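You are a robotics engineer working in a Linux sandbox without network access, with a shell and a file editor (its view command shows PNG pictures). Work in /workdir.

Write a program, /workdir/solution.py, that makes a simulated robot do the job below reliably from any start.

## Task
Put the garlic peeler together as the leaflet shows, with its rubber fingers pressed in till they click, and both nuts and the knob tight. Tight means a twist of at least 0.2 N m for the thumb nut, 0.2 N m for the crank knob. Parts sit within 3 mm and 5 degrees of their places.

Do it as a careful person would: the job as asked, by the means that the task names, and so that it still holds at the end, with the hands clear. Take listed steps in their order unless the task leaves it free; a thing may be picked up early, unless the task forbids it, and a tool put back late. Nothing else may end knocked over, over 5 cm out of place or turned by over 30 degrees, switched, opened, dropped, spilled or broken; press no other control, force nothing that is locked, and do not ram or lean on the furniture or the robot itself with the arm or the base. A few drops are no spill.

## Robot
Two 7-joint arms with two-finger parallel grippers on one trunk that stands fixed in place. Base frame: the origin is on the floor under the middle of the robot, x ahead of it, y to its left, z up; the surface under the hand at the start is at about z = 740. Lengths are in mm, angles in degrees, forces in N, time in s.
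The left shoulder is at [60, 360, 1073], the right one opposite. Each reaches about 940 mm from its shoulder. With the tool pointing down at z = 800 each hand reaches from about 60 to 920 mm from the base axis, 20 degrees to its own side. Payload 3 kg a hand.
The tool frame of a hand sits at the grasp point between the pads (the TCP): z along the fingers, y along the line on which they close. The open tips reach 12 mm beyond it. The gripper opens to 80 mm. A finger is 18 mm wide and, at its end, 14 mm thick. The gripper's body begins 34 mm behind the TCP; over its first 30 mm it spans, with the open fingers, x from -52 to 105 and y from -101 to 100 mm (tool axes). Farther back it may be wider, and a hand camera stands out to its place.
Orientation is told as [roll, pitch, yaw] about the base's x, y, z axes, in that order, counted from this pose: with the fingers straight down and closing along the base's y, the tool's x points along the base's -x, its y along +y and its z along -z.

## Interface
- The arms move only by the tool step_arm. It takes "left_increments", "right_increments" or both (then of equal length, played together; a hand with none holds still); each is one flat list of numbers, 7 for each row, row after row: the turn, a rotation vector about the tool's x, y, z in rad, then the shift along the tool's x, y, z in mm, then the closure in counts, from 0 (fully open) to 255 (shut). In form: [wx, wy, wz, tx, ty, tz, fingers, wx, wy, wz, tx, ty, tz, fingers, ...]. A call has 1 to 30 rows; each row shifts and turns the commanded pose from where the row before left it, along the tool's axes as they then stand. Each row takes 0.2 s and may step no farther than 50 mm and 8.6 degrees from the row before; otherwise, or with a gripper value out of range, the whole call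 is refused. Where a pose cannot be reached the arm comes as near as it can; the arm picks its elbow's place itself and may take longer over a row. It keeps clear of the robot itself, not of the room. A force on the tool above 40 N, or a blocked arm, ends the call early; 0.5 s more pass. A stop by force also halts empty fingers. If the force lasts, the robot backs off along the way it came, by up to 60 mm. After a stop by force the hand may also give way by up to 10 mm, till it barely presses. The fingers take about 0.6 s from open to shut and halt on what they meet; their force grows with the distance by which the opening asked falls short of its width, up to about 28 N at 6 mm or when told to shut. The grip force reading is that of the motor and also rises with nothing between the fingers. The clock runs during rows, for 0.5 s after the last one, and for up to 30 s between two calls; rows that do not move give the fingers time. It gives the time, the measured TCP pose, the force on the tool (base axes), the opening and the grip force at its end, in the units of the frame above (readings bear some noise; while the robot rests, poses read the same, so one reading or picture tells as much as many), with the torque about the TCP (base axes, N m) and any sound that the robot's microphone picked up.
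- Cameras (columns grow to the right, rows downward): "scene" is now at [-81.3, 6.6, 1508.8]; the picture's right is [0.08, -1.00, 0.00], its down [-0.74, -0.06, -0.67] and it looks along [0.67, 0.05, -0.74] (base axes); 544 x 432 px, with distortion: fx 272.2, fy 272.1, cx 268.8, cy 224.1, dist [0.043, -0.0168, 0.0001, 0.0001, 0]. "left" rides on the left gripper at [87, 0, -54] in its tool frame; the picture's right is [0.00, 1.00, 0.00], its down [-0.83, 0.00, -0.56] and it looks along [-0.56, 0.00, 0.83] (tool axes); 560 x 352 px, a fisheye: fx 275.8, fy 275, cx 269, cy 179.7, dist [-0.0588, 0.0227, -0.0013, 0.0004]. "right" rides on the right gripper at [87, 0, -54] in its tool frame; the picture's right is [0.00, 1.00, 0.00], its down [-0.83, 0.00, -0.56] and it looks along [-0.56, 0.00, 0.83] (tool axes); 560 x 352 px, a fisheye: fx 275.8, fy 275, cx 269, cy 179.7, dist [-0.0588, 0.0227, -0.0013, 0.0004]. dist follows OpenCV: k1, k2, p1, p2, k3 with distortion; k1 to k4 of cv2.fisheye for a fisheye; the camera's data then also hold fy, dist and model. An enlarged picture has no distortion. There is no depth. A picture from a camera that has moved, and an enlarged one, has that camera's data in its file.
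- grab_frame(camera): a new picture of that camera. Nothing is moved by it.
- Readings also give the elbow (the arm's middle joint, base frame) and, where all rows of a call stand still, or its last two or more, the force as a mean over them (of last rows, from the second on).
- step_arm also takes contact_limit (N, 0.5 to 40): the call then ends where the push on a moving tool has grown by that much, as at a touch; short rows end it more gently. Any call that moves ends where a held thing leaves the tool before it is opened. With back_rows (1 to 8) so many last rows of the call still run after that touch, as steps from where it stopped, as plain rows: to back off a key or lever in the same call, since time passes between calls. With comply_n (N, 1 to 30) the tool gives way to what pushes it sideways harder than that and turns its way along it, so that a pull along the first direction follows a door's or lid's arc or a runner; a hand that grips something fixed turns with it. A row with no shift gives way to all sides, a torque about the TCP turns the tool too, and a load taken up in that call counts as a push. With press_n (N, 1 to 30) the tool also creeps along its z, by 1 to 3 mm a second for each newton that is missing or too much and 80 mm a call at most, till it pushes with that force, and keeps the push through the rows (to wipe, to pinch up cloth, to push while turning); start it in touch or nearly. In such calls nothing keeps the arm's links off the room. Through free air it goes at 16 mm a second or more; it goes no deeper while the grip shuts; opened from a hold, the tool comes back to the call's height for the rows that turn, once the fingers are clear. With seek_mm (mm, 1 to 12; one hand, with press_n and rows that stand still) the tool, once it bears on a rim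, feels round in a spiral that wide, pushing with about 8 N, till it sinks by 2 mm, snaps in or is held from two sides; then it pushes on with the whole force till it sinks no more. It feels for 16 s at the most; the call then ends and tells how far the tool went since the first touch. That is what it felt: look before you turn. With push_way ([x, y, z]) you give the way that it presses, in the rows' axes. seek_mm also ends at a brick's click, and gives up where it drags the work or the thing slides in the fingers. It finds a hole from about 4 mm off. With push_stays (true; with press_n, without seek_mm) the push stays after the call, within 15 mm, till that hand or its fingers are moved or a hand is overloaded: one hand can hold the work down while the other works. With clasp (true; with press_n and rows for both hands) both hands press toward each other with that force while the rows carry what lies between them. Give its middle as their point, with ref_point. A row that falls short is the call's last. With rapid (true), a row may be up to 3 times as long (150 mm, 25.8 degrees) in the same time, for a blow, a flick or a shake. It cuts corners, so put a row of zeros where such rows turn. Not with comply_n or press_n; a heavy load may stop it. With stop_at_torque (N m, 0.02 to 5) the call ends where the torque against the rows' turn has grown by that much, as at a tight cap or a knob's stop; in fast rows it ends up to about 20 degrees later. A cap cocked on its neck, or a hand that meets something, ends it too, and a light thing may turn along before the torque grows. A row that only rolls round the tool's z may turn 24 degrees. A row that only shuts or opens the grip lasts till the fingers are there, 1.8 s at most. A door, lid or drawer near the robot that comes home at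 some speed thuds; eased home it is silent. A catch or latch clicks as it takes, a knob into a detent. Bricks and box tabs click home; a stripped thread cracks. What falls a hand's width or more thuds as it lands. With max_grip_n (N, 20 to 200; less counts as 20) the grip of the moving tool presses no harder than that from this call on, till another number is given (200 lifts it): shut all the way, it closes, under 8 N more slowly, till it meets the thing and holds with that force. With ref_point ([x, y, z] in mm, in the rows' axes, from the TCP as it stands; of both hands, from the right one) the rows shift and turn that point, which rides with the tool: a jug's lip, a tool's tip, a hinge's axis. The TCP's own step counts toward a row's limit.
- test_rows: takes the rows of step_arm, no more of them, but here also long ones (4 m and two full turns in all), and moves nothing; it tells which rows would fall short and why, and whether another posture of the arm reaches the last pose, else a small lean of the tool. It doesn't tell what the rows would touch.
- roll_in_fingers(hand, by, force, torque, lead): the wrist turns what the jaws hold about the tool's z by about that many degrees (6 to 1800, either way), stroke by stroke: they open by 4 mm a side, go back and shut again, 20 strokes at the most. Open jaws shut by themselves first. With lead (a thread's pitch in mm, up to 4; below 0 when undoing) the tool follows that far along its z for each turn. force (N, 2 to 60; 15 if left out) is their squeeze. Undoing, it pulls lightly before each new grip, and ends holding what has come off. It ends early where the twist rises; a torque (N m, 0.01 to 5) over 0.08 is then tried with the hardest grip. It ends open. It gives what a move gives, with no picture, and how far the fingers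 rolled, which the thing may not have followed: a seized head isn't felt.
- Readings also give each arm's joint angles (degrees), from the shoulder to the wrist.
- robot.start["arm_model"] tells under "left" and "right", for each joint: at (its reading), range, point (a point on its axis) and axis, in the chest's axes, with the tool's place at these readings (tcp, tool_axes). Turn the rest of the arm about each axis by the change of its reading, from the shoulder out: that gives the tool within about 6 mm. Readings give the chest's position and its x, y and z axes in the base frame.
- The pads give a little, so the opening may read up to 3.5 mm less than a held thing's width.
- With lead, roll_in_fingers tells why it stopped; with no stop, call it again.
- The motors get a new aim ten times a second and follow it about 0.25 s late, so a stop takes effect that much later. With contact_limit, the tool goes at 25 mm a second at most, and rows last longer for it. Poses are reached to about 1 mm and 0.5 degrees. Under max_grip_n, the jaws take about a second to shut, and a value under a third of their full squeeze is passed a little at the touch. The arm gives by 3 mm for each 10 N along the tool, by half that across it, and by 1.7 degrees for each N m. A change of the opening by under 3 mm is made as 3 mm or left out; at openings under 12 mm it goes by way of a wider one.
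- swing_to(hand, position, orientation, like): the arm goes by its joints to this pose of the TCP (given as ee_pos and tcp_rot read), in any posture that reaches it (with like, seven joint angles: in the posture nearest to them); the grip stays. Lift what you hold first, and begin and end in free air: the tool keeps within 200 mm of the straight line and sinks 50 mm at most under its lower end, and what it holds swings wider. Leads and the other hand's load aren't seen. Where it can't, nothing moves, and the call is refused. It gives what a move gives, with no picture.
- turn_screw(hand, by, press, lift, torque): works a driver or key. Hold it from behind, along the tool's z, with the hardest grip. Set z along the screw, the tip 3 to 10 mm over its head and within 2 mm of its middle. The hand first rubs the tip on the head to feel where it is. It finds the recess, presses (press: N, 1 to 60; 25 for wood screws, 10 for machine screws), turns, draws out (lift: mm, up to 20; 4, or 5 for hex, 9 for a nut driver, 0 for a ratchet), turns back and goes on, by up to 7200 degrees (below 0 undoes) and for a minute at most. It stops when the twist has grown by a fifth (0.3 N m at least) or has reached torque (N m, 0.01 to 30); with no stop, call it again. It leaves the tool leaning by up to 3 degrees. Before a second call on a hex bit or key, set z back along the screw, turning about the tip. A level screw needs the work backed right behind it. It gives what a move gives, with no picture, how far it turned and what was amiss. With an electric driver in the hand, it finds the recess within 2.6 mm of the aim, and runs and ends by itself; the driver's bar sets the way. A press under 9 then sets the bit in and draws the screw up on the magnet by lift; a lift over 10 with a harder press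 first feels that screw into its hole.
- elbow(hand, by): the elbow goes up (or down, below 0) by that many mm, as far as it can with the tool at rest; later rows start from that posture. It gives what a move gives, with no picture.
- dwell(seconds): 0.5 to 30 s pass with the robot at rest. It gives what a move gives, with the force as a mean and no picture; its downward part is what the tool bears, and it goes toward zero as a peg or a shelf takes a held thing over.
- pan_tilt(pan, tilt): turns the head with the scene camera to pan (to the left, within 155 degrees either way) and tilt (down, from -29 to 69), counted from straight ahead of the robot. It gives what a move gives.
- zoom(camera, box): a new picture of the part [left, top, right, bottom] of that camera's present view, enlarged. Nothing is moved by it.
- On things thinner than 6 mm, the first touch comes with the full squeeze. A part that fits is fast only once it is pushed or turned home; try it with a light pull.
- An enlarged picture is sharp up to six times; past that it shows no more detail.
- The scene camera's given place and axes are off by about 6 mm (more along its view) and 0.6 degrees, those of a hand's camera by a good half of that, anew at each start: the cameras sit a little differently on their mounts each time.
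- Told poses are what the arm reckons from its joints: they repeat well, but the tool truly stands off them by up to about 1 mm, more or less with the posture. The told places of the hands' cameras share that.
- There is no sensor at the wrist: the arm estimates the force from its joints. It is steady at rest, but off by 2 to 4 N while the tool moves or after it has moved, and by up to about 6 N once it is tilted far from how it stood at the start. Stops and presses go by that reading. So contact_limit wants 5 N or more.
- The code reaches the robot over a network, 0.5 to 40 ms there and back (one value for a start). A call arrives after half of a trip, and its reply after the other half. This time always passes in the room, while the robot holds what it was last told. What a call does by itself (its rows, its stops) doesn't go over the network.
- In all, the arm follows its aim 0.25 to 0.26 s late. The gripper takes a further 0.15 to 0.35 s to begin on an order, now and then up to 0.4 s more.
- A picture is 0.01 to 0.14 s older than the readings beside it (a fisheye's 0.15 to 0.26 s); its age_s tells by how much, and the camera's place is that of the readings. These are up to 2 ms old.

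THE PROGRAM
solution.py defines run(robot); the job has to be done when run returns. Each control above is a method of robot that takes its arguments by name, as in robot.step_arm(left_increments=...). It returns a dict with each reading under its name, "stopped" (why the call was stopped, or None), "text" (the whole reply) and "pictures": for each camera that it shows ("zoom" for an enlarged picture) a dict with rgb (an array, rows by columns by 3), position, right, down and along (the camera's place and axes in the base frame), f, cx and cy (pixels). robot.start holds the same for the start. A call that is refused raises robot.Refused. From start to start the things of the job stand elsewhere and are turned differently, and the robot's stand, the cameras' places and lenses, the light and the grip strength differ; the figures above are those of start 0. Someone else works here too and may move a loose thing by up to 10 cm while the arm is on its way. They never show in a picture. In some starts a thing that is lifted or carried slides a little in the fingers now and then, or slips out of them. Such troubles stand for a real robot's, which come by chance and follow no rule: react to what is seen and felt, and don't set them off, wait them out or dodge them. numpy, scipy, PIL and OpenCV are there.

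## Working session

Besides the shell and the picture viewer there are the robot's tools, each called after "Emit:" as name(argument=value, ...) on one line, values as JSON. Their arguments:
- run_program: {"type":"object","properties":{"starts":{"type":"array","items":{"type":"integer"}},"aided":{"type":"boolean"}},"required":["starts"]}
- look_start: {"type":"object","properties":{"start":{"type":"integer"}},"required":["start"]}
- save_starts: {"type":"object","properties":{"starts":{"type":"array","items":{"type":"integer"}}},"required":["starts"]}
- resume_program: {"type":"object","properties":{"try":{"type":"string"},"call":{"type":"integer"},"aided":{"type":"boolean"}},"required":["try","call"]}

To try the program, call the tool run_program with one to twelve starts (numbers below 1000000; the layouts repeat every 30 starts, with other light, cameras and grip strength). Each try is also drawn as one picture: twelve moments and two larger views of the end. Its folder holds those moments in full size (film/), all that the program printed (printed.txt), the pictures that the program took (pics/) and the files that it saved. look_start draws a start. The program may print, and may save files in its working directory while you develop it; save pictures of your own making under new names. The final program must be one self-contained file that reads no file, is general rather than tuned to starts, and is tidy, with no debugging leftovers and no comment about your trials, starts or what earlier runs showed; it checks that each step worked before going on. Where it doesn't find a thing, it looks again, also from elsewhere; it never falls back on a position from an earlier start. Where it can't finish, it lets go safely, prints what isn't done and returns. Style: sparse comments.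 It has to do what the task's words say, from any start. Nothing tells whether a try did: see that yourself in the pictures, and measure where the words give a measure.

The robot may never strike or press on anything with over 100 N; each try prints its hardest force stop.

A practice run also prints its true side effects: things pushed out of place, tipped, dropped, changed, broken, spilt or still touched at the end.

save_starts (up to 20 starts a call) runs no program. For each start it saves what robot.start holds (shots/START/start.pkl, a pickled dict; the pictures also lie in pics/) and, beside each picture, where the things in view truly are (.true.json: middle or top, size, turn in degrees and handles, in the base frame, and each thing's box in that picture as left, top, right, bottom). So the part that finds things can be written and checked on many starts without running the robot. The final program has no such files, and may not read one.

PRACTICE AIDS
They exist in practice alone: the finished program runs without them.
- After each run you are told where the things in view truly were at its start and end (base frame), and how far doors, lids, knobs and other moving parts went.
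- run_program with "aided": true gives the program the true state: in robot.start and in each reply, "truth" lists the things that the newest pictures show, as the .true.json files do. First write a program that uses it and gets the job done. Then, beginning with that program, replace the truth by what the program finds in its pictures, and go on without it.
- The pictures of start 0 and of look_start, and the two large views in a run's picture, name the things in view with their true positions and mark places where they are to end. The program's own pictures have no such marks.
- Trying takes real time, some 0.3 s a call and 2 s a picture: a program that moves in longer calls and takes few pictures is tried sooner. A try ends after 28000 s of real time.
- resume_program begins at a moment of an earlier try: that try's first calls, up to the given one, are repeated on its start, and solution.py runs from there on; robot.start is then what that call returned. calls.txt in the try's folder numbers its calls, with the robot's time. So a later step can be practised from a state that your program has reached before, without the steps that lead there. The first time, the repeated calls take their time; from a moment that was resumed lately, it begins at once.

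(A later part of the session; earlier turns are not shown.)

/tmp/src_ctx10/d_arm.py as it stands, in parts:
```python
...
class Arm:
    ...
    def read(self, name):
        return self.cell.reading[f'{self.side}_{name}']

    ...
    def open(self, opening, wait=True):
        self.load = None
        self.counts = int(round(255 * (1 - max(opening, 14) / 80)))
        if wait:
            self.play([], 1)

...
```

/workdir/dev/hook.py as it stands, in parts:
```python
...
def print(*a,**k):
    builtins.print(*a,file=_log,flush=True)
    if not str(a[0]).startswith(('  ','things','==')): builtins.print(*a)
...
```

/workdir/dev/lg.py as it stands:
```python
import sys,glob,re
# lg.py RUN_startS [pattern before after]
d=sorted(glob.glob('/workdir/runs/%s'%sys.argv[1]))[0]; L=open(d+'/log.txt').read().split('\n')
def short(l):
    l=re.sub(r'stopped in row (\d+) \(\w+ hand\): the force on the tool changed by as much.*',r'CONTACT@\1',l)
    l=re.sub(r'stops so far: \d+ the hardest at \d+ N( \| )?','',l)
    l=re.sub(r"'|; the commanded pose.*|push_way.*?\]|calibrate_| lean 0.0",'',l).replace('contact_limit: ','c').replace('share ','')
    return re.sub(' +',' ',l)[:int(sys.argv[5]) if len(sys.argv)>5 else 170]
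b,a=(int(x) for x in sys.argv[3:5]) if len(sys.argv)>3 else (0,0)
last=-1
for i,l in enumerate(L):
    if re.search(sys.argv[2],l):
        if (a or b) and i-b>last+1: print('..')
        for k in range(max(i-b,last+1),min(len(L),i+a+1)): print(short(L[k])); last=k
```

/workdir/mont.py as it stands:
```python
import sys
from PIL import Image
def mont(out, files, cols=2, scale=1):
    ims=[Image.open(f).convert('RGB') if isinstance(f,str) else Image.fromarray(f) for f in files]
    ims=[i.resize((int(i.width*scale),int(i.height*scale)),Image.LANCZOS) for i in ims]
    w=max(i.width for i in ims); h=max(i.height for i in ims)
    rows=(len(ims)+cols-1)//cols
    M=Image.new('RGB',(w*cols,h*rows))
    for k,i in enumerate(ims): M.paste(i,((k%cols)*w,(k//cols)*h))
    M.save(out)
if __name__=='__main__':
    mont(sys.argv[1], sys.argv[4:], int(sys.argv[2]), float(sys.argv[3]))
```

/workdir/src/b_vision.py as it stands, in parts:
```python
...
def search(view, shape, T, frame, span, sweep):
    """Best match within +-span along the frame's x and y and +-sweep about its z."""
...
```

```bash
cd /workdir; cat > /tmp/st1.py <<'EOF'
import glob,re,collections,sys
S=collections.defaultdict(list)
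for f in sorted(glob.glob('runs/%s*/log.txt'%sys.argv[1])):
    kind=None; L=open(f).read().split('\n')
    for i,l in enumerate(L):
        m=re.match(r'== step \d+ (\w+)',l)
        if m: kind=m[1]
        m=re.search(r'> lower left \[\s*(\S+)\s+(\S+)\s+(\S+?)\s*\]',l)
        if m and not any('put down' in x for x in L[i+1:i+4]): S[kind].append(float(m[3]))
        if 'seek_mm' in l: S[kind+' seek'].append(1)
for k,v in S.items(): print(k,len(v),dict(sorted(collections.Counter(int(round(x)) for x in v).items())))
EOF
python /tmp/st1.py '03[46]'; grep -h "force on the tool\|40 N\|above" runs/036_start43/log.txt | grep -v "as much as was asked" | cut -c1-260; python dev/lg.py 036_start43 'could not be gripped' 12 1 220 | head -30
```

```text
pan 22 {0: 9, 1: 10, 9: 1, 10: 2}
rotor 19 {-1: 7, 0: 12}
finger 114 {-1: 26, 0: 69, 1: 4, 2: 2, 3: 1, 4: 2, 5: 4, 6: 5, 7: 1}
finger seek 14 {1: 14}
shaft 19 {-1: 1, 0: 8, 1: 5, 13: 3, 15: 2}
drum 20 {0: 4, 1: 7, 2: 6, 5: 2, 8: 1}
bar 20 {-2: 7, -1: 9, 0: 1, 1: 1, 3: 1, 5: 1}
nut 34 {7: 3, 8: 24, 9: 2, 13: 3, 14: 2}
bush 20 {6: 4, 7: 1, 8: 4, 9: 5, 17: 1, 18: 5}
bush seek 20 {1: 20}
crank 16 {0: 4, 1: 5, 10: 1, 11: 3, 12: 3}
knob 19 {7: 4, 8: 11, 9: 1, 12: 3}
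crank seek 7 {1: 7}
shaft seek 5 {1: 5}
bar seek 9 {1: 9}
nut seek 5 {1: 5}
knob seek 3 {1: 3}
  #424 t771  r  p[270.0 -280.1 756.7] e[-0.3 0.1 0.4] F[-1 0 -1] w15.7  stopped in row 1 (right hand): the force on the tool passed its limit at 40 N (the readings are from after the stop); the commanded pose is now the measured one
..
 TRUTH {name: rubber finger, centre: [543.0, 60.0, 787.0], yaw: -49.0, tilt: 0, foot_top_z: [767.0, 807.0]}
== step 7 finger call 383 t 686 real 804
 #385 t697 elbow r {hand: right by: 400} p[251.5 -700.5 1100.2] e[1.5 -0.5 0.2] F[-1 1 -2] w28.2 [-162 67 123 138 -50 93 14] 
 [84] r spot shaft 0.98 d[-0.4 -0.9 0.9] r[ 0. -0. 0.1] -> [ 382.1 -243.1 746.2] yaw -86.2
 #388 t704 elbow r {hand: right by: 400} p[424.9 -194.5 834.0] e[0.3 0.1 -0.3] F[1 -1 -1] w49.9 [-4 19 32 135 -22 60 -3] 
 [85] r spot finger 0.94 d[0.1 0.4 0.7] r[-0. -0. -0.1] -> [ 286.1 -285.4 748.9] yaw 165.6 lean 92.2
 [86] r spot finger 0.47 d[0.1 0.3 0.7] r[ 0. 0. -2.9] -> [ 247.7 -274.6 748.8] yaw -17.2 lean 92.2
 #391 t708 elbow r {hand: right by: 400} p[342.9 -195.2 856.3] e[-0.1 -1.0 -0.3] F[2 0 0] w49.9 [-4 4 37 149 -12 57 -6] 
 [87] r spot finger 0.82 d[-0.5 -0.4 -0.4] r[ 0. 0. -0.4] -> [ 285.5 -285.9 748.5] yaw 165.1 lean 92.2
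 both 0.63 d[ 0.2 0.1 -0.7] -> [ 285.7 -285.7 747.8] yaw 165.6 lean 92.2
 #397 t716 r {c9} p[266.2 -280.4 756.4] e[-0.3 0.1 -0.0] F[1 0 0] w49.9 
 TRUTH {name: rubber finger, centre: [270.0, -280.0, 747.0], yaw: 118.0, tilt: 92, foot_top_z: [739.0, 756.0]}
 !! Lost(the finger could not be gripped) grasp:1421 < g:1985 < take:1407 < set_aside:1520 < fetch:1621 < fit:1814
Trouble: the finger could not be gripped
 #404 t728 elbow l {hand: left by: 400} p[249.8 700.1 1099.3] e[-0.2 0.1 -0.7] F[0 0 -3] w24.0 [-38 -31 -20 143 -11 67 -21] 
```

```bash
cd /workdir; sed -n '/== step 8/,/== step 9/p' runs/036_start45/log.txt | grep -v "elbow\|dwell" | grep -v "share 0\.[0-4]" | cut -c1-200 | head -40; grep -n "stopped in row" runs/036_start43/log.txt | grep -v "as much as was asked\|torque grew" | cut -c1-300
```

```text
== step 8 shaft call 421 t 780 real 816
  [108] l spot shaft share 0.93 d[0.3 0.4 1. ] r[ 0.  -0.  -0.1] -> [ 495.  -187.8  745.9] yaw -89.6 lean 0.0
  [109] l spot shaft share 0.95 d[ 0.  0. -0.] r[ 0.  -0.   0.2] -> [ 495.  -187.8  745.9] yaw -89.4 lean 0.0
      both 0.94 d[-0. -0.  0.] -> [ 495.  -187.8  745.9] yaw -89.4 lean 0.0
  #431 t806  l {'contact_limit': 9} p[494.9 -187.8 805.4] e[-0.1 0.0 0.7] F[-2 -3 1] w24.2  
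  > grasp shaft [ 495. -188.  746.] w13.4/14.0 cost 0.0 gap 28.0
  [110] l check_hold shaft share 0.89 d[ 0.6 -0.4  0. ] r[-0.3  0.2 -0.1] -> [ 494.9 -187.5  785.6] yaw -89.3 lean 0.3
  TRUTH {'name': 'drive shaft', 'centre': [715.0, 40.0, 878.0], 'yaw': -73.0, 'tilt': 0, 'foot_top_z': [834.0, 922.0]}
  [111] l spot rotor share 0.97 d[ 0.1 -1.4 -0.8] r[ 0.  -0.  -0.1] -> [706.9  44.1 764.2] yaw -72.9 lean 0.0
  [112] l check_hold shaft share 0.88 d[-0. -0. -0.] r[0.  0.  0.1] -> [706.9  44.1 831.1] yaw -72.8 lean 0.5
  #445 t826  l {'contact_limit': 9} p[708.0 44.2 845.6] e[-0.3 0.2 1.6] F[-1 -2 2] w13.4  
  > lower left [0.2 0.1 0.4] tilt 0.4 F[-0.9, -1.9, 2.3]
  #446 t828  l {'contact_limit': 20} p[708.8 43.7 844.6] e[0.5 -0.3 16.6] F[-1 -2 2] w13.4  stopped in row 10 (left hand): the force on the tool changed by as much as was asked; the commanded pose now
  > pressed snap False z -0.6 F[-1.2, -2.4, 1.5]
  TRUTH {'name': 'drive shaft', 'centre': [707.0, 45.0, 830.0], 'yaw': -75.0, 'tilt': 1, 'foot_top_z': [786.0, 874.0]}
  [113] l spot shaft share 0.88 d[-0.7  0.5  0.1] r[-0.  -0.  -2.2] -> [706.2  44.6 785.6] yaw -75.1 lean 0.0
== step 9 drum call 450 t 832 real 871
218:  #380 t682  l {'press_n': 30 'seek_mm': 3 'push_way': [-0.01919744239968967 0.01046985429336841 0.9997608915917776]} p[542.0 61.2 801.0] e[0.1 3.6 -6.8] F[0 -2 2] w12.8  the left tool went since the first touch: [0.3 3.4 -1.7] | heard: snap | stopped in row 3 (left hand): it sank and bears agai
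256:  #424 t771  r  p[270.0 -280.1 756.7] e[-0.3 0.1 0.4] F[-1 0 -1] w15.7  stopped in row 1 (right hand): the force on the tool passed its limit at 40 N (the readings are from after the stop); the commanded pose is now the measured one
282:  #477 t871  r {'press_n': 30 'seek_mm': 3 'push_way': [-0.010471784116245792 0.00698087751102989 0.9999208014070907]} p[538.8 17.5 800.7] e[-1.5 -0.8 -7.1] F[0 -1 1] w12.8  the right tool went since the first touch: [-1.5 -0.8 -6.5] | heard: snap | stopped in row 3 (right hand): it sank and bea
299:  #507 t933  l {'press_n': 20 'seek_mm': 3 'push_way': [0.003490651415223732 -0.005235931932136122 0.9999801999887294]} p[573.3 37.5 845.7] e[-4.6 -0.4 -13.5] F[2 0 -2] w13.4  the left tool went since the first touch: [-4.3 -0.6 -0.3] | stopped in row 3 (left hand): it sank and bears again or is
413:  #681 t1516  r  p[577.1 40.6 907.9] e[2.0 4.5 1.7] F[1 1 0] w0.0  stopped in row 4 (right hand): the held thing left the tool; the commanded pose is now the measured one
```

```bash
cd /workdir; sed -n 248,262p runs/036_start43/log.txt | cut -c1-230; sed -n 296,304p runs/036_start43/log.txt | cut -c1-250; echo; python dev/lg.py 036_start45 'shaft is not where' 3 0 200 | grep -v "share 0\.[0-3]" | head -40; grep -n "^== \|Trouble" runs/036_start45/log.txt | cut -c1-80 | head -14
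```

```text
  [101] l spot finger share 0.13 d[-12.9  10.2  -0.5] r[ 0.  -3.5 -0. ] -> [525.7  20.6 780.3] yaw 29.5 lean 4.5
  [102] l spot finger share 0.13 d[-10.8  10.9  -1.5] r[-0.6 -0.1 -0. ] -> [527.5  22.4 776. ] yaw 29.5 lean 8.1
  #409 t745 dwell r {'seconds': 0.5} p[251.3 -700.9 1098.4] e[1.3 -0.9 -1.6] F[0 -1 0] w50.2  
  > things [('leaflet', [704, 84]), ('bar', [389, 57]), ('rails', [389, 57]), ('block', [379, -180]), ('shaft', [383, -242]), ('drum', [547, -178]), ('finger', [290, -284]), ('knob', [298, -200]), ('bush', [321, 88]), ('nut', [590
  [103] r spot finger share 1.00 d[-0.3 -0.4  0.5] r[-0.  -0.  -0.8] -> [ 290.  -284.2  748.7] yaw 170.7 lean 92.2
  [104] r spot finger share 0.93 d[-0.5  0.6  0.2] r[0. 0. 0.] -> [ 289.5 -283.6  748.9] yaw 170.7 lean 92.2
      both 0.65 d[ 0.3 -0.1 -1. ] -> [ 289.8 -283.5  747.7] yaw 171.2 lean 91.6
  #423 t770  r {'contact_limit': 9} p[270.2 -280.3 756.3] e[-0.1 -0.1 -0.0] F[0 1 0] w30.4  
  #424 t771  r  p[270.0 -280.1 756.7] e[-0.3 0.1 0.4] F[-1 0 -1] w15.7  stopped in row 1 (right hand): the force on the tool passed its limit at 40 N (the readings are from after the stop); the commanded pose is now the measured o
  > grasp finger [ 290. -278.  748.] w12.8/20.4 cost 2.5 gap 5.4
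  TRUTH {'name': 'rubber finger', 'centre': [447.0, -58.0, 787.0], 'yaw': -108.0, 'tilt': 92, 'foot_top_z': [777.0, 797.0]}
  #431 t790  r {'contact_limit': 9} p[449.8 -58.7 756.5] e[1.0 0.1 0.9] F[0 0 0] w12.8  stopped in row 25 (right hand): the force on the tool changed by as much as was asked; the commanded pose now lies on the row's line as far al
  > lower left [ 1.1  0.1 -0.8] tilt 0.0 F[0.3, 0.1, 0.4]
  TRUTH {'name': 'rubber finger', 'centre': [449.0, -58.0, 747.0], 'yaw': -111.0, 'tilt': 92, 'foot_top_z': [738.0, 757.0]}
  > put down at [431. -48. 748.]
  [118] l check_hold shaft share 0.89 d[ 0.  0. -0.] r[-0.  -0.  -0.4] -> [578.8  37.1 830.6] yaw -95.5 lean 0.0
  #506 t924  l {'contact_limit': 9} p[577.9 37.9 859.2] e[-0.3 -0.3 15.7] F[1 -1 -2] w13.4  stopped in row 7 (left hand): the force on the tool changed by as much as was asked; the commanded pose now lies on the row's line as far along as the tool go
  > lower left [ 0.4 -0.4 14.6] tilt 0.2 F[0.6, -1.1, -2.2]
  #507 t933  l {'press_n': 20 'seek_mm': 3 'push_way': [0.003490651415223732 -0.005235931932136122 0.9999801999887294]} p[573.3 37.5 845.7] e[-4.6 -0.4 -13.5] F[2 0 -2] w13.4  the left tool went since the first touch: [-4.3 -0.6 -0.3] | stopped in ro
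  #508 t935  l {'contact_limit': 20} p[574.5 37.2 845.4] e[1.2 -0.3 15.7] F[1 0 -3] w13.4  stopped in row 8 (left hand): the force on the tool changed by as much as was asked; the commanded pose now lies on the row's line as far along as the tool got
  > pressed snap False z 0.9 F[1.3, -0.3, -2.9]
  TRUTH {'name': 'drive shaft', 'centre': [577.0, 38.0, 830.0], 'yaw': -34.0, 'tilt': 1, 'foot_top_z': [786.0, 874.0]}
  [119] l spot shaft share 0.85 d[-0.5  0.2  1.1] r[ 0.  -0.   2.3] -> [577.6  37.9 786.6] yaw -93.8 lean 0.0
== step 9 drum call 512 t 939 real 1077

..
 > grasp knob [428. 128. 741.] w26.9/27.0 cost 0.0 gap 28.0
 [164] r check_hold knob 0.95 d[0.1 0.7 0.4] r[ 0. 0.3 -0.1] -> [427.3 127.8 780.3] yaw 68.1 lean 0.2
 [165] r spot stud 0.26 d[-10.2 3.8 0.1] r[-0. -0. 0.] -> [696.5 48.1 757. ] yaw -76.4
 !! Lost(the shaft is not where it was) spot:1348 < measure:1387 < sight_seat:1694 < insert:1706 < fit:1816
Trouble: the shaft is not where it was
..
 [168] r check_hold knob 0.92 d[0.2 0.6 0.2] r[-0.1 0.2 -0.2] -> [428. 129. 780.6] yaw 127.9
 #760 t1650 elbow r {hand: right by: 400} p[428.3 128.9 796.9] e[0.5 -0.3 0.5] F[1 2 -1] w26.9 [38 36 15 112 -15 34 -65] 
 [169] r spot stud 0.32 d[-9.8 4.3 -0. ] r[ 0. 0. -0.] -> [696.8 48.6 757. ] yaw -76.4
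 !! Lost(the shaft is not where it was) spot:1348 < measure:1387 < sight_seat:1694 < insert:1706 < fit:1816
Trouble: the shaft is not where it was
..
 #814 t1763 r {press_n: 10 seek_mm: 3 } p[703.7 38.6 889.9] e[1.2 -3.0 0.0] F[3 2 8] w26.9 the right tool went since the first touch: [0.8 -3.3 0.0]
 [178] r check_hold knob 0.94 d[ 0.1 0. -0. ] r[ 0.1 -0.2 0. ] -> [701.2 38.1 878.8] yaw 23.8
 [179] r spot stud 0.30 d[-4.7 6.2 -0.3] r[-0. 0. 0.] -> [696.8 47.7 756.7] yaw -76.4
 !! Lost(the shaft is not where it was) spot:1348 < measure:1387 < sight_seat:1694 < insert:1706 < fit:1816
Trouble: the shaft is not where it was
19:== step 0 pan call 31 t 68 real 100
35:== step 1 rotor call 55 t 115 real 143
52:== step 2 finger call 78 t 151 real 180
75:== step 3 finger call 119 t 219 real 257
100:== step 4 finger call 169 t 312 real 350
126:== step 5 finger call 214 t 393 real 433
152:== step 6 finger call 258 t 467 real 514
190:== step 7 finger call 326 t 594 real 633
199:Trouble: the finger slipped out of the fingers
252:== step 8 shaft call 421 t 780 real 816
269:== step 9 drum call 450 t 832 real 871
286:== step 10 bar call 479 t 887 real 926
320:== step 11 nut call 535 t 989 real 1057
346:== step 12 nut call 583 t 1208 real 1522
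```

```bash
cd /workdir; sed -n '/== step 15/,$p' runs/036_start45/log.txt | grep -v "elbow\|dwell" | cut -c1-190 | head -60; cat dev/ov.py
```

```text
== step 15 knob call 711 t 1566 real 2192
  [162] r spot knob share 0.77 d[-4.8  2.7  0.6] r[-0.  -0.  13.6] -> [428.  127.7 740.6] yaw 8.0 lean 0.0
  [163] r spot knob share 0.85 d[-0.   0.3  0.1] r[-0.  0.  0.] -> [427.9 128.  740.7] yaw 68.1 lean 0.0
      both 0.68 d[ 0.  -0.3  0.2] -> [427.9 127.7 740.9] yaw 67.9 lean 0.0
  #721 t1590  r {'contact_limit': 9} p[428.1 128.3 757.0] e[-0.4 0.4 0.5] F[2 1 2] w35.8  
  > grasp knob [428. 128. 741.] w26.9/27.0 cost 0.0 gap 28.0
  [164] r check_hold knob share 0.95 d[0.1 0.7 0.4] r[ 0.   0.3 -0.1] -> [427.3 127.8 780.3] yaw 68.1 lean 0.2
  [165] r spot stud share 0.26 d[-10.2   3.8   0.1] r[-0. -0.  0.] -> [696.5  48.1 757. ] yaw -76.4 lean 0.0
  !! Lost('the shaft is not where it was') spot:1348 < measure:1387 < sight_seat:1694 < insert:1706 < fit:1816
Trouble: the shaft is not where it was
  #731 t1611  r {'contact_limit': 9} p[428.1 129.2 757.1] e[0.2 0.5 1.4] F[2 0 6] w26.9  
  > lower left [ 0.2  0.5 -0.3] tilt 0.2 F[2.4, 0.0, 6.3]
  > put down at [428. 128. 741.]
  > things [('leaflet', [1060, 191]), ('block', [494, -126]), ('knob', [428, 129])] missing []
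  [166] r spot knob share 0.85 d[-0.1 -0.2  0.5] r[-0.   0.  -1.3] -> [428.2 129.1 740.5] yaw 7.8 lean 0.0
  [167] r spot knob share 0.83 d[-0.4  0.   0. ] r[-0.  -0.   0.1] -> [427.8 129.1 740.5] yaw 127.9 lean 0.0
      both 0.70 d[ 0.3 -0.2  0.3] -> [428.1 129.  740.9] yaw 127.8 lean 0.0
  #754 t1643  r {'contact_limit': 9} p[428.2 128.8 756.8] e[0.4 -0.4 0.4] F[4 2 1] w36.8  
  > grasp knob [428. 129. 741.] w26.9/27.0 cost 0.0 gap 28.0
  [168] r check_hold knob share 0.92 d[0.2 0.6 0.2] r[-0.1  0.2 -0.2] -> [428.  129.  780.6] yaw 127.9 lean 0.0
  [169] r spot stud share 0.32 d[-9.8  4.3 -0. ] r[ 0.  0. -0.] -> [696.8  48.6 757. ] yaw -76.4 lean 0.0
  !! Lost('the shaft is not where it was') spot:1348 < measure:1387 < sight_seat:1694 < insert:1706 < fit:1816
Trouble: the shaft is not where it was
  #765 t1666  r {'contact_limit': 9} p[429.1 129.6 756.9] e[0.5 0.3 1.4] F[4 0 3] w26.9  
  > lower left [ 0.6  0.3 -0.1] tilt 0.4 F[3.6, -0.4, 3.1]
  > put down at [428. 129. 741.]
  > things [('leaflet', [1060, 191]), ('block', [494, -126]), ('knob', [429, 130])] missing []
  [170] r spot knob share 0.87 d[-0.3  0.2  0.7] r[-0.   0.  -0.7] -> [428.6 130.3 740.7] yaw 8.0 lean 0.0
  [171] r spot knob share 0.85 d[-0.3 -0.1 -0.2] r[-0. -0. -0.] -> [428.3 130.2 740.5] yaw 128.0 lean 0.0
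      both 0.64 d[0.3 0.  0.2] -> [428.5 130.2 740.7] yaw 128.0 lean 0.0
  #790 t1701  r {'contact_limit': 9} p[428.7 129.9 756.4] e[-0.1 -0.4 0.5] F[1 2 0] w36.8  
  > grasp knob [429. 130. 741.] w26.9/27.0 cost 0.0 gap 28.0
  [172] r check_hold knob share 0.93 d[0.8 0.7 0.2] r[0.1 0.1 0.1] -> [428.3 130.2 780.1] yaw 127.9 lean 0.2
  [173] r spot stud share 0.51 d[-4.6 -2.5 -0.3] r[0. 0. 0.] -> [702.1  41.8 756.7] yaw -76.4 lean 0.0
  [174] r check_hold knob share 0.92 d[-0.1 -0.   0.1] r[-0.1  0.1 -0.1] -> [701.3  42.1 883.7] yaw 23.7 lean 0.3
  #803 t1719  r {'contact_limit': 9} p[703.4 41.9 889.7] e[0.0 0.6 13.1] F[1 0 3] w26.9  stopped in row 6 (right hand): the force on the tool changed by as much as was asked; the commanded p
  > lower left [ 0.7  0.6 11.8] tilt 0.3 F[1.0, 0.3, 2.8]
  #804 t1736  r {'press_n': 10 'seek_mm': 3 'push_way': [0.003490651415223732 -0.0034906301489807763 0.9999878153526974]} p[704.0 39.0 889.9] e[0.6 -2.9 0.2] F[4 4 7] w26.9  the right tool w
  [175] r check_hold knob share 0.91 d[-0.  -0.   0.1] r[ 0.1 -0.2  0.1] -> [701.3  38.6 878. ] yaw 23.1 lean 0.1
  [176] r spot stud share 0.50 d[-0.6 -0.3  0.4] r[-0. -0. -0.] -> [701.5  41.4 757.4] yaw -76.4 lean 0.0
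  [177] r check_hold knob share 0.92 d[ 0.  0. -0.] r[-0.1 -0.  -0.1] -> [701.4  41.4 884.2] yaw 24.2 lean 0.5
  #813 t1746  r {'contact_limit': 9} p[702.5 41.6 889.9] e[0.4 0.5 13.5] F[1 1 1] w26.9  stopped in row 7 (right hand): the force on the tool changed by as much as was asked; the commanded p
  > lower left [ 0.4  0.6 11.9] tilt 0.1 F[1.1, 1.4, 1.4]
  #814 t1763  r {'press_n': 10 'seek_mm': 3 'push_way': [0.0017453283658983088 -0.0 0.9999984769132877]} p[703.7 38.6 889.9] e[1.2 -3.0 0.0] F[3 2 8] w26.9  the right tool went since the fir
  [178] r check_hold knob share 0.94 d[ 0.1  0.  -0. ] r[ 0.1 -0.2  0. ] -> [701.2  38.1 878.8] yaw 23.8 lean 0.0
  [179] r spot stud share 0.30 d[-4.7  6.2 -0.3] r[-0.  0.  0.] -> [696.8  47.7 756.7] yaw -76.4 lean 0.0
  !! Lost('the shaft is not where it was') spot:1348 < measure:1387 < sight_seat:1694 < insert:1706 < fit:1816
Trouble: the shaft is not where it was
  TRUTH {'name': 'peeler crank', 'centre': [718.0, 11.0, 872.0], 'yaw': -72.0, 'tilt': 6, 'foot_top_z': [843.0, 901.0]}
  #823 t1780  r {'contact_limit': 9} p[429.3 131.6 756.7] e[0.3 0.5 1.3] F[3 1 5] w26.9  
  > lower left [ 0.6  0.7 -0. ] tilt 0.4 F[2.6, 1.0, 5.3]
  > put down at [429. 130. 741.]
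  > things [('leaflet', [1060, 191]), ('block', [494, -126]), ('knob', [430, 132])] missing []
  [180] r spot knob share 0.87 d[-0.5  0.   0.5] r[-0.   0.  -1.4] -> [429.  131.6 740.5] yaw 8.2 lean 0.0
  [181] r spot knob share 0.85 d[-0.2 -0.  -0. ] r[-0.  0. -0.] -> [428.8 131.6 740.5] yaw 68.2 lean 0.0
      both 0.80 d[ 0.1  0.1 -0.1] -> [429.  131.7 740.4] yaw 68.3 lean 0.0
  #846 t1812  r {'contact_limit': 9} p[428.5 131.3 755.7] e[-0.5 -0.4 0.2] F[3 0 0] w36.8  
  > grasp knob [429. 132. 740.] w26.9/27.0 cost 0.0 gap 28.0
  [182] r check_hold knob share 0.97 d[ 0.1  0.9 -0. ] r[0.1 0.3 0. ] -> [428.  132.1 780.3] yaw 68.2 lean 0.5
  [183] r spot stud share 0.52 d[ 0.8  0.1 -0.2] r[-0.  0.  0.] -> [702.3  41.6 756.8] yaw -76.4 lean 0.0
import sys,glob; sys.path[:0]=['/workdir']
from mont import mont
d=sorted(glob.glob('/workdir/runs/%s*'%sys.argv[1]))[0]; ks=[]
for x in sys.argv[2:]:
    a,_,b=x.partition('-'); ks+=range(int(a),int(b or a)+1)
cols=2 if len(ks)<=4 else 3 if len(ks)<=6 else 4 if len(ks)<=12 else 5
mont('/workdir/v/a.png',['%s/o/%03d.jpg'%(d,k) for k in ks],cols,min(1,1500/560/cols))
```

```bash
cd /workdir; sed -n '/== step 15/,$p' runs/036_start45/log.txt | grep -v "elbow\|dwell" | cut -c1-170 | sed -n '61,90p';  grep -n "spot stud" runs/03[46]*/log.txt | awk '$(NF-4)>750 || $(NF-4)~/75[0-9]\./' | grep -o "start[0-9]*\|share [0-9.]* d\[[^]]*\]" | paste - - | tr '\n' ';' | cut -c1-2000; python dev/ov.py 036_start45 165 169 173 176 179 183; sed -n '/== step 14/,/== step 15/p' runs/036_start45/log.txt | grep "spot shaft\|lower\|spot crank" | cut -c1-170
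```

```text
  [184] r check_hold knob share 0.93 d[-0. -0.  0.] r[-0. -0.  0.] -> [701.3  41.7 884.1] yaw 23.4 lean 0.5
  #860 t1831  r {'contact_limit': 9} p[702.1 41.9 889.3] e[0.4 0.6 13.5] F[3 2 2] w26.9  stopped in row 7 (right hand): the force on the tool changed by as much as was as
  > lower left [-0.1  1.1 12. ] tilt 0.2 F[2.8, 1.5, 2.0]
  #861 t1848  r {'press_n': 10 'seek_mm': 3 'push_way': [0.003490651415223732 -0.0034906301489807763 0.9999878153526974]} p[703.3 38.4 889.0] e[1.2 -3.5 -0.3] F[4 3 9] w2
  [185] r check_hold knob share 0.95 d[-0.  0.  0.] r[-0.  -0.7  0. ] -> [701.1  38.4 878.6] yaw 23.3 lean 0.6
  [186] r spot stud share 0.76 d[4.7 2.4 0.3] r[0. 0. 0.] -> [707.   44.  757.3] yaw -76.4 lean 0.0
  [187] r check_hold knob share 0.93 d[ 0.1  0.  -0.1] r[-0.1  0.  -0.1] -> [706.4  44.4 884.4] yaw 23.9 lean 0.4
  #871 t1860  r {'contact_limit': 9} p[707.6 44.0 885.1] e[0.4 0.2 9.2] F[2 2 3] w26.9  stopped in row 10 (right hand): the force on the tool changed by as much as was as
  > lower left [0.5 0.8 7.9] tilt 0.3 F[2.0, 1.5, 3.3]
  > pressed snap False z 7.9 F[2.0, 1.5, 3.3]
  #873 t1871  l {'contact_limit': 8} p[719.0 124.9 883.3] e[-0.8 -0.4 -0.9] F[-1 0 -2] w0.0  
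  TRUTH {'name': 'peeler crank', 'centre': [702.0, 78.0, 872.0], 'yaw': 99.0, 'tilt': 5, 'foot_top_z': [845.0, 900.0]}
  #874 t1922 roll_in_fingers r {'hand': 'right' 'by': 720 'force': 25 'torque': 0.28 'lead': 1.5} p[707.1 44.4 883.2] e[-0.5 0.4 -1.9] F[2 2 1] w41.9 [26 53 9 66 -7 62 12
  #876 t1968 roll_in_fingers r {'hand': 'right' 'by': 720 'force': 25 'torque': 0.28 'lead': 1.5} p[707.2 44.2 879.8] e[-0.4 -0.6 -2.6] F[2 -1 0] w41.9 [37 52 -8 67 7 61 
  TRUTH {'name': 'rubber finger', 'centre': [746.0, 31.0, 787.0], 'yaw': -14.0, 'tilt': 0, 'foot_top_z': [767.0, 807.0]}
  TRUTH {'name': 'rubber finger', 'centre': [700.0, 85.0, 787.0], 'yaw': 133.0, 'tilt': 0, 'foot_top_z': [767.0, 807.0]}
  TRUTH {'name': 'rubber finger', 'centre': [676.0, 18.0, 787.0], 'yaw': -168.0, 'tilt': 0, 'foot_top_z': [767.0, 807.0]}
  TRUTH {'name': 'rubber finger', 'centre': [715.0, 4.0, 787.0], 'yaw': -126.0, 'tilt': 0, 'foot_top_z': [767.0, 807.0]}
  TRUTH {'name': 'rubber finger', 'centre': [738.0, 71.0, 787.0], 'yaw': 58.0, 'tilt': 0, 'foot_top_z': [767.0, 807.0]}
  #878 t2017 roll_in_fingers r {'hand': 'right' 'by': 720 'force': 25 'torque': 0.28 'lead': 1.5} p[706.8 43.9 877.7] e[-0.8 -0.9 -1.7] F[3 0 1] w41.9 [38 52 -8 68 7 60 9
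  [188] r tighten knob share 0.87 d[-1.9  0.3  1.3] r[ -0.   -0.  -24.5] -> [705.7  45.1 863.3] yaw -24.5 lean 0.0
  TRUTH {'name': 'rubber finger', 'centre': [669.0, 59.0, 787.0], 'yaw': -52.0, 'tilt': 0, 'foot_top_z': [767.0, 807.0]}
  TRUTH {'name': 'rubber finger', 'centre': [712.0, 4.0, 787.0], 'yaw': -129.0, 'tilt': 0, 'foot_top_z': [767.0, 807.0]}
  #885 t2033  r {'stop_at_torque': 0.55} p[707.5 44.2 877.5] e[0.6 -2.0 -0.3] F[8 1 3] w26.2  M[-0.13 0.15 -0.01]
  [189] r tighten knob share 0.82 d[ 0.1 -0.2  1.1] r[  0.   -0.  -24.7] -> [705.8  44.8 863.1] yaw -49.2 lean 0.0
  TRUTH {'name': 'rubber finger', 'centre': [703.0, 85.0, 787.0], 'yaw': 129.0, 'tilt': 0, 'foot_top_z': [767.0, 807.0]}
  TRUTH {'name': 'rubber finger', 'centre': [744.0, 26.0, 787.0], 'yaw': -21.0, 'tilt': 1, 'foot_top_z': [767.0, 807.0]}
  TRUTH {'name': 'rubber finger', 'centre': [673.0, 22.0, 787.0], 'yaw': -175.0, 'tilt': 1, 'foot_top_z': [767.0, 807.0]}
  TRUTH {'name': 'rubber finger', 'centre': [671.0, 63.0, 788.0], 'yaw': -59.0, 'tilt': 1, 'foot_top_z': [767.0, 808.0]}
  TRUTH {'name': 'rubber finger', 'centre': [741.0, 67.0, 787.0], 'yaw': 51.0, 'tilt': 1, 'foot_top_z': [767.0, 807.0]}
start15	share 0.84 d[-0.5 -1.5  1.2];start16	share 0.76 d[-0.2  0.5  0.6];start30	share 0.93 d[ 0.3 -0.4  1.1];start33	share 0.70 d[-0.3 -0.3  0. ];start33	share 0.79 d[1.2 0.4 1.1];start35	share 0.89 d[ 0.8 -0.1  0.6];start36	share 0.69 d[ 0.3 -0.6 -0. ];start36	share 0.64 d[ 0.2  0.1 -0. ];start36	share 0.84 d[-0.1  0.4  0. ];start36	share 0.91 d[ 1.1 -1.1 -0.1];start37	share 0.75 d[-1.5  2.5  1. ];start37	share 0.88 d[ 1.4 -0.3  0.6];start39	share 0.84 d[ 1.2 -0.1  0.2];start40	share 0.59 d[ 0.1 -0.4 -0. ];start40	share 0.71 d[-0.7 -0.3 -0. ];start40	share 0.90 d[2.  0.5 0.1];start41	share 0.81 d[0.3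 2.6 0.3];start42	share 0.85 d[-0.1  1.   0. ];start42	share 0.85 d[-1.1 -0.6  0.6];start44	share 0.89 d[-2.   1.4  0.7];start45	share 0.92 d[-0.4 -0.9 -0. ];start45	share 0.26 d[-10.2   3.8   0.1];start45	share 0.32 d[-9.8  4.3 -0. ];start45	share 0.51 d[-4.6 -2.5 -0.3];start45	share 0.50 d[-0.6 -0.3  0.4];start45	share 0.30 d[-4.7  6.2 -0.3];start45	share 0.52 d[ 0.8  0.1 -0.2];start45	share 0.76 d[4.7 2.4 0.3];start46	share 0.65 d[ 0.2 -0.5 -0. ];start46	share 0.85 d[-1.9  1.2  0. ];start46	share 1.00 d[-3.   0.5 -0.1];start47	share 0.72 d[ 0.  0. -0.];start47	share 0.78 d[-0.1  0.3 -0.1];start48	share 0.98 d[-1.5  0.3 -0.2];
  [155] l spot crank share 0.68 d[-0.3  1.5 -0. ] r[-0.  -0.  -0.1] -> [522.8 504.5 740. ] yaw 50.2 lean 0.0
  [156] l spot crank share 0.67 d[-0.2 -0.3 -0.1] r[-0.   0.   0.2] -> [522.7 504.2 739.9] yaw 50.3 lean 0.0
  [158] l spot shaft share 0.92 d[ 0.7 -1.4  0.4] r[0.  0.  6.2] -> [706.7  44.3 785.9] yaw -76.4 lean 0.0
  > lower left [-0.5  0.7  0.8] tilt 0.4 F[-3.1, 2.1, 4.4]
  [160] l spot crank share 0.46 d[ 0.6 -3.2 -0.6] r[ 0.  -0.   0.8] -> [706.9  40.9 849.4] yaw -75.6 lean 0.0
  [161] l spot crank share 0.74 d[-0.3 -0.8 -1.1] r[0.  0.  0.2] -> [706.2  43.4 850.2] yaw -76.1 lean 5.5
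```

View /workdir/v/a.png

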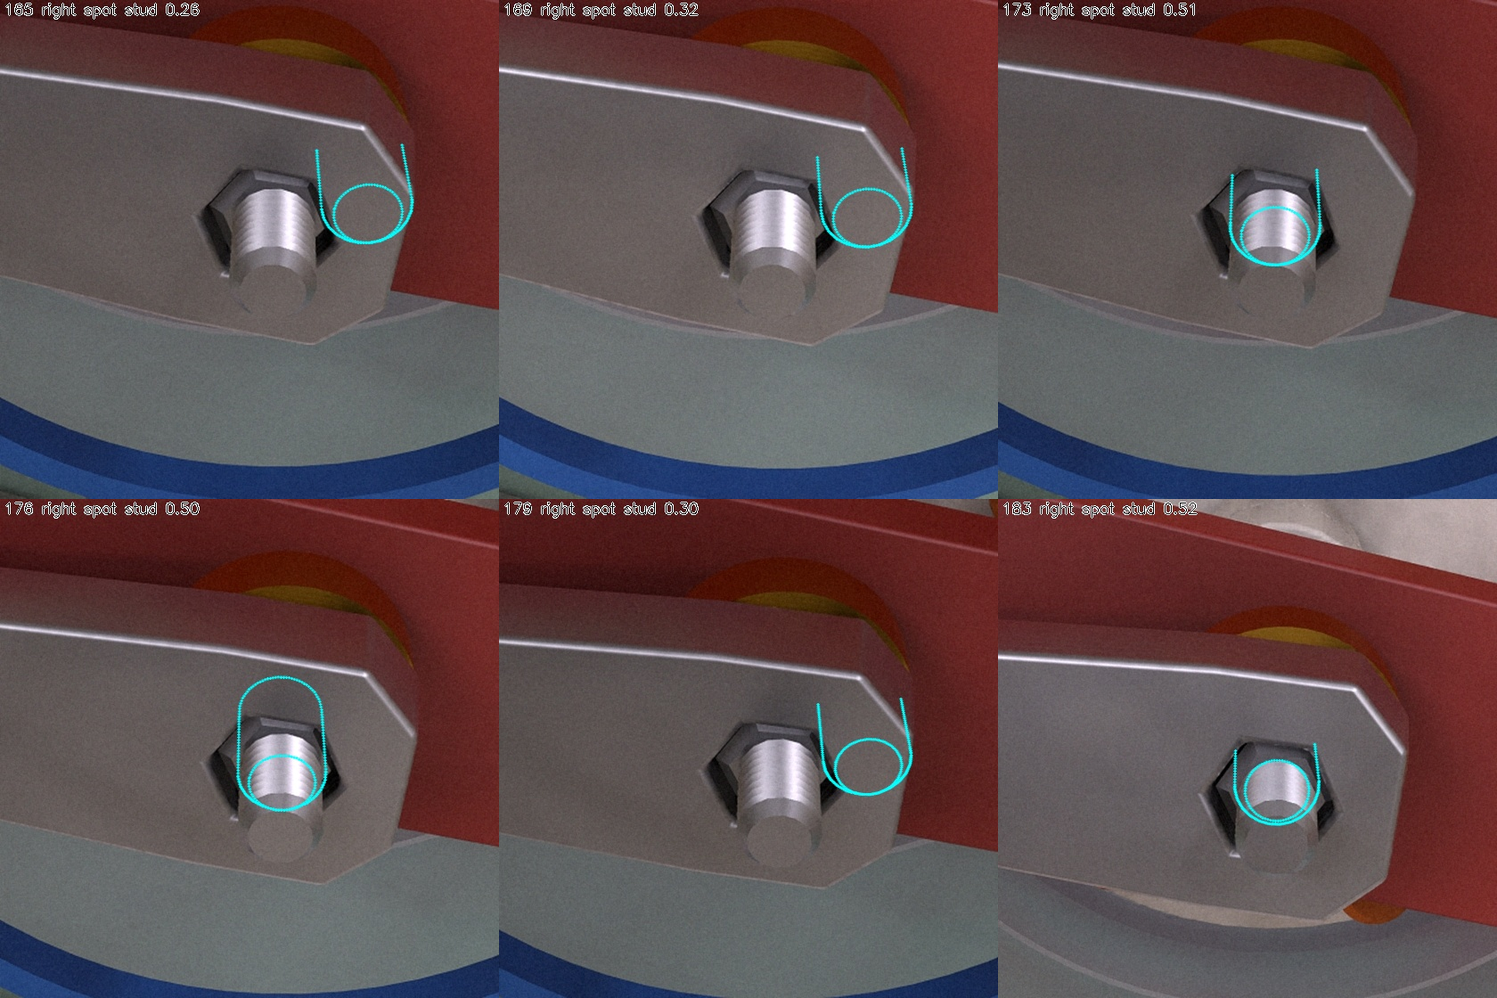

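```bash
cd /workdir; ls; wc -l src/*.py; cat /tmp/ed.py; cat dev/mk.py
```

```text
dev
mont.py
pics
runs
shots
solution.py
src
start0
v
  306 src/a_shapes.py
  224 src/b_vision.py
  183 src/c_survey.py
  331 src/d_arm.py
  155 src/e_plan.py
  345 src/f_job.py
  356 src/g_steps.py
 1900 total
def sub(f,a,b,n=1):
    s=open(f).read(); assert s.count(a)==n,(f,a,s.count(a)); open(f,'w').write(s.replace(a,b))
def between(f,a,b,new):
    s=open(f).read(); i=s.index(a); j=s.index(b,i+1) if b else len(s); open(f,'w').write(s[:i]+new+s[j:])
A,B,C,D,E,F,G=('/workdir/src/%s.py'%n for n in('a_shapes','b_vision','c_survey','d_arm','e_plan','f_job','g_steps'))
import sys,glob,json
# usage: mk.py final | mk.py LAST [statefile] [v]
src=''.join(open(f).read() for f in sorted(glob.glob('/workdir/src/[a-z]_*.py')))
a=sys.argv[1:]
if a[0]!='final':
    st=next((json.load(open(x)) for x in a if x.endswith('.json')),None)
    for x in a:
        if x.startswith('from='): st['step']=int(x[5:])
    src+=open('/workdir/dev/hook.py').read()+'\nLAST=%d\nVERBOSE=%s\nSTATE=%r\n'%(int(a[0]),'v' in a,st)
    for x in a:
        if x.endswith('.py'): src+=open(x).read()
    if st: print('resume call',st['call'])
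open('/workdir/solution.py','w').write(src); compile(src,'solution.py','exec')
```

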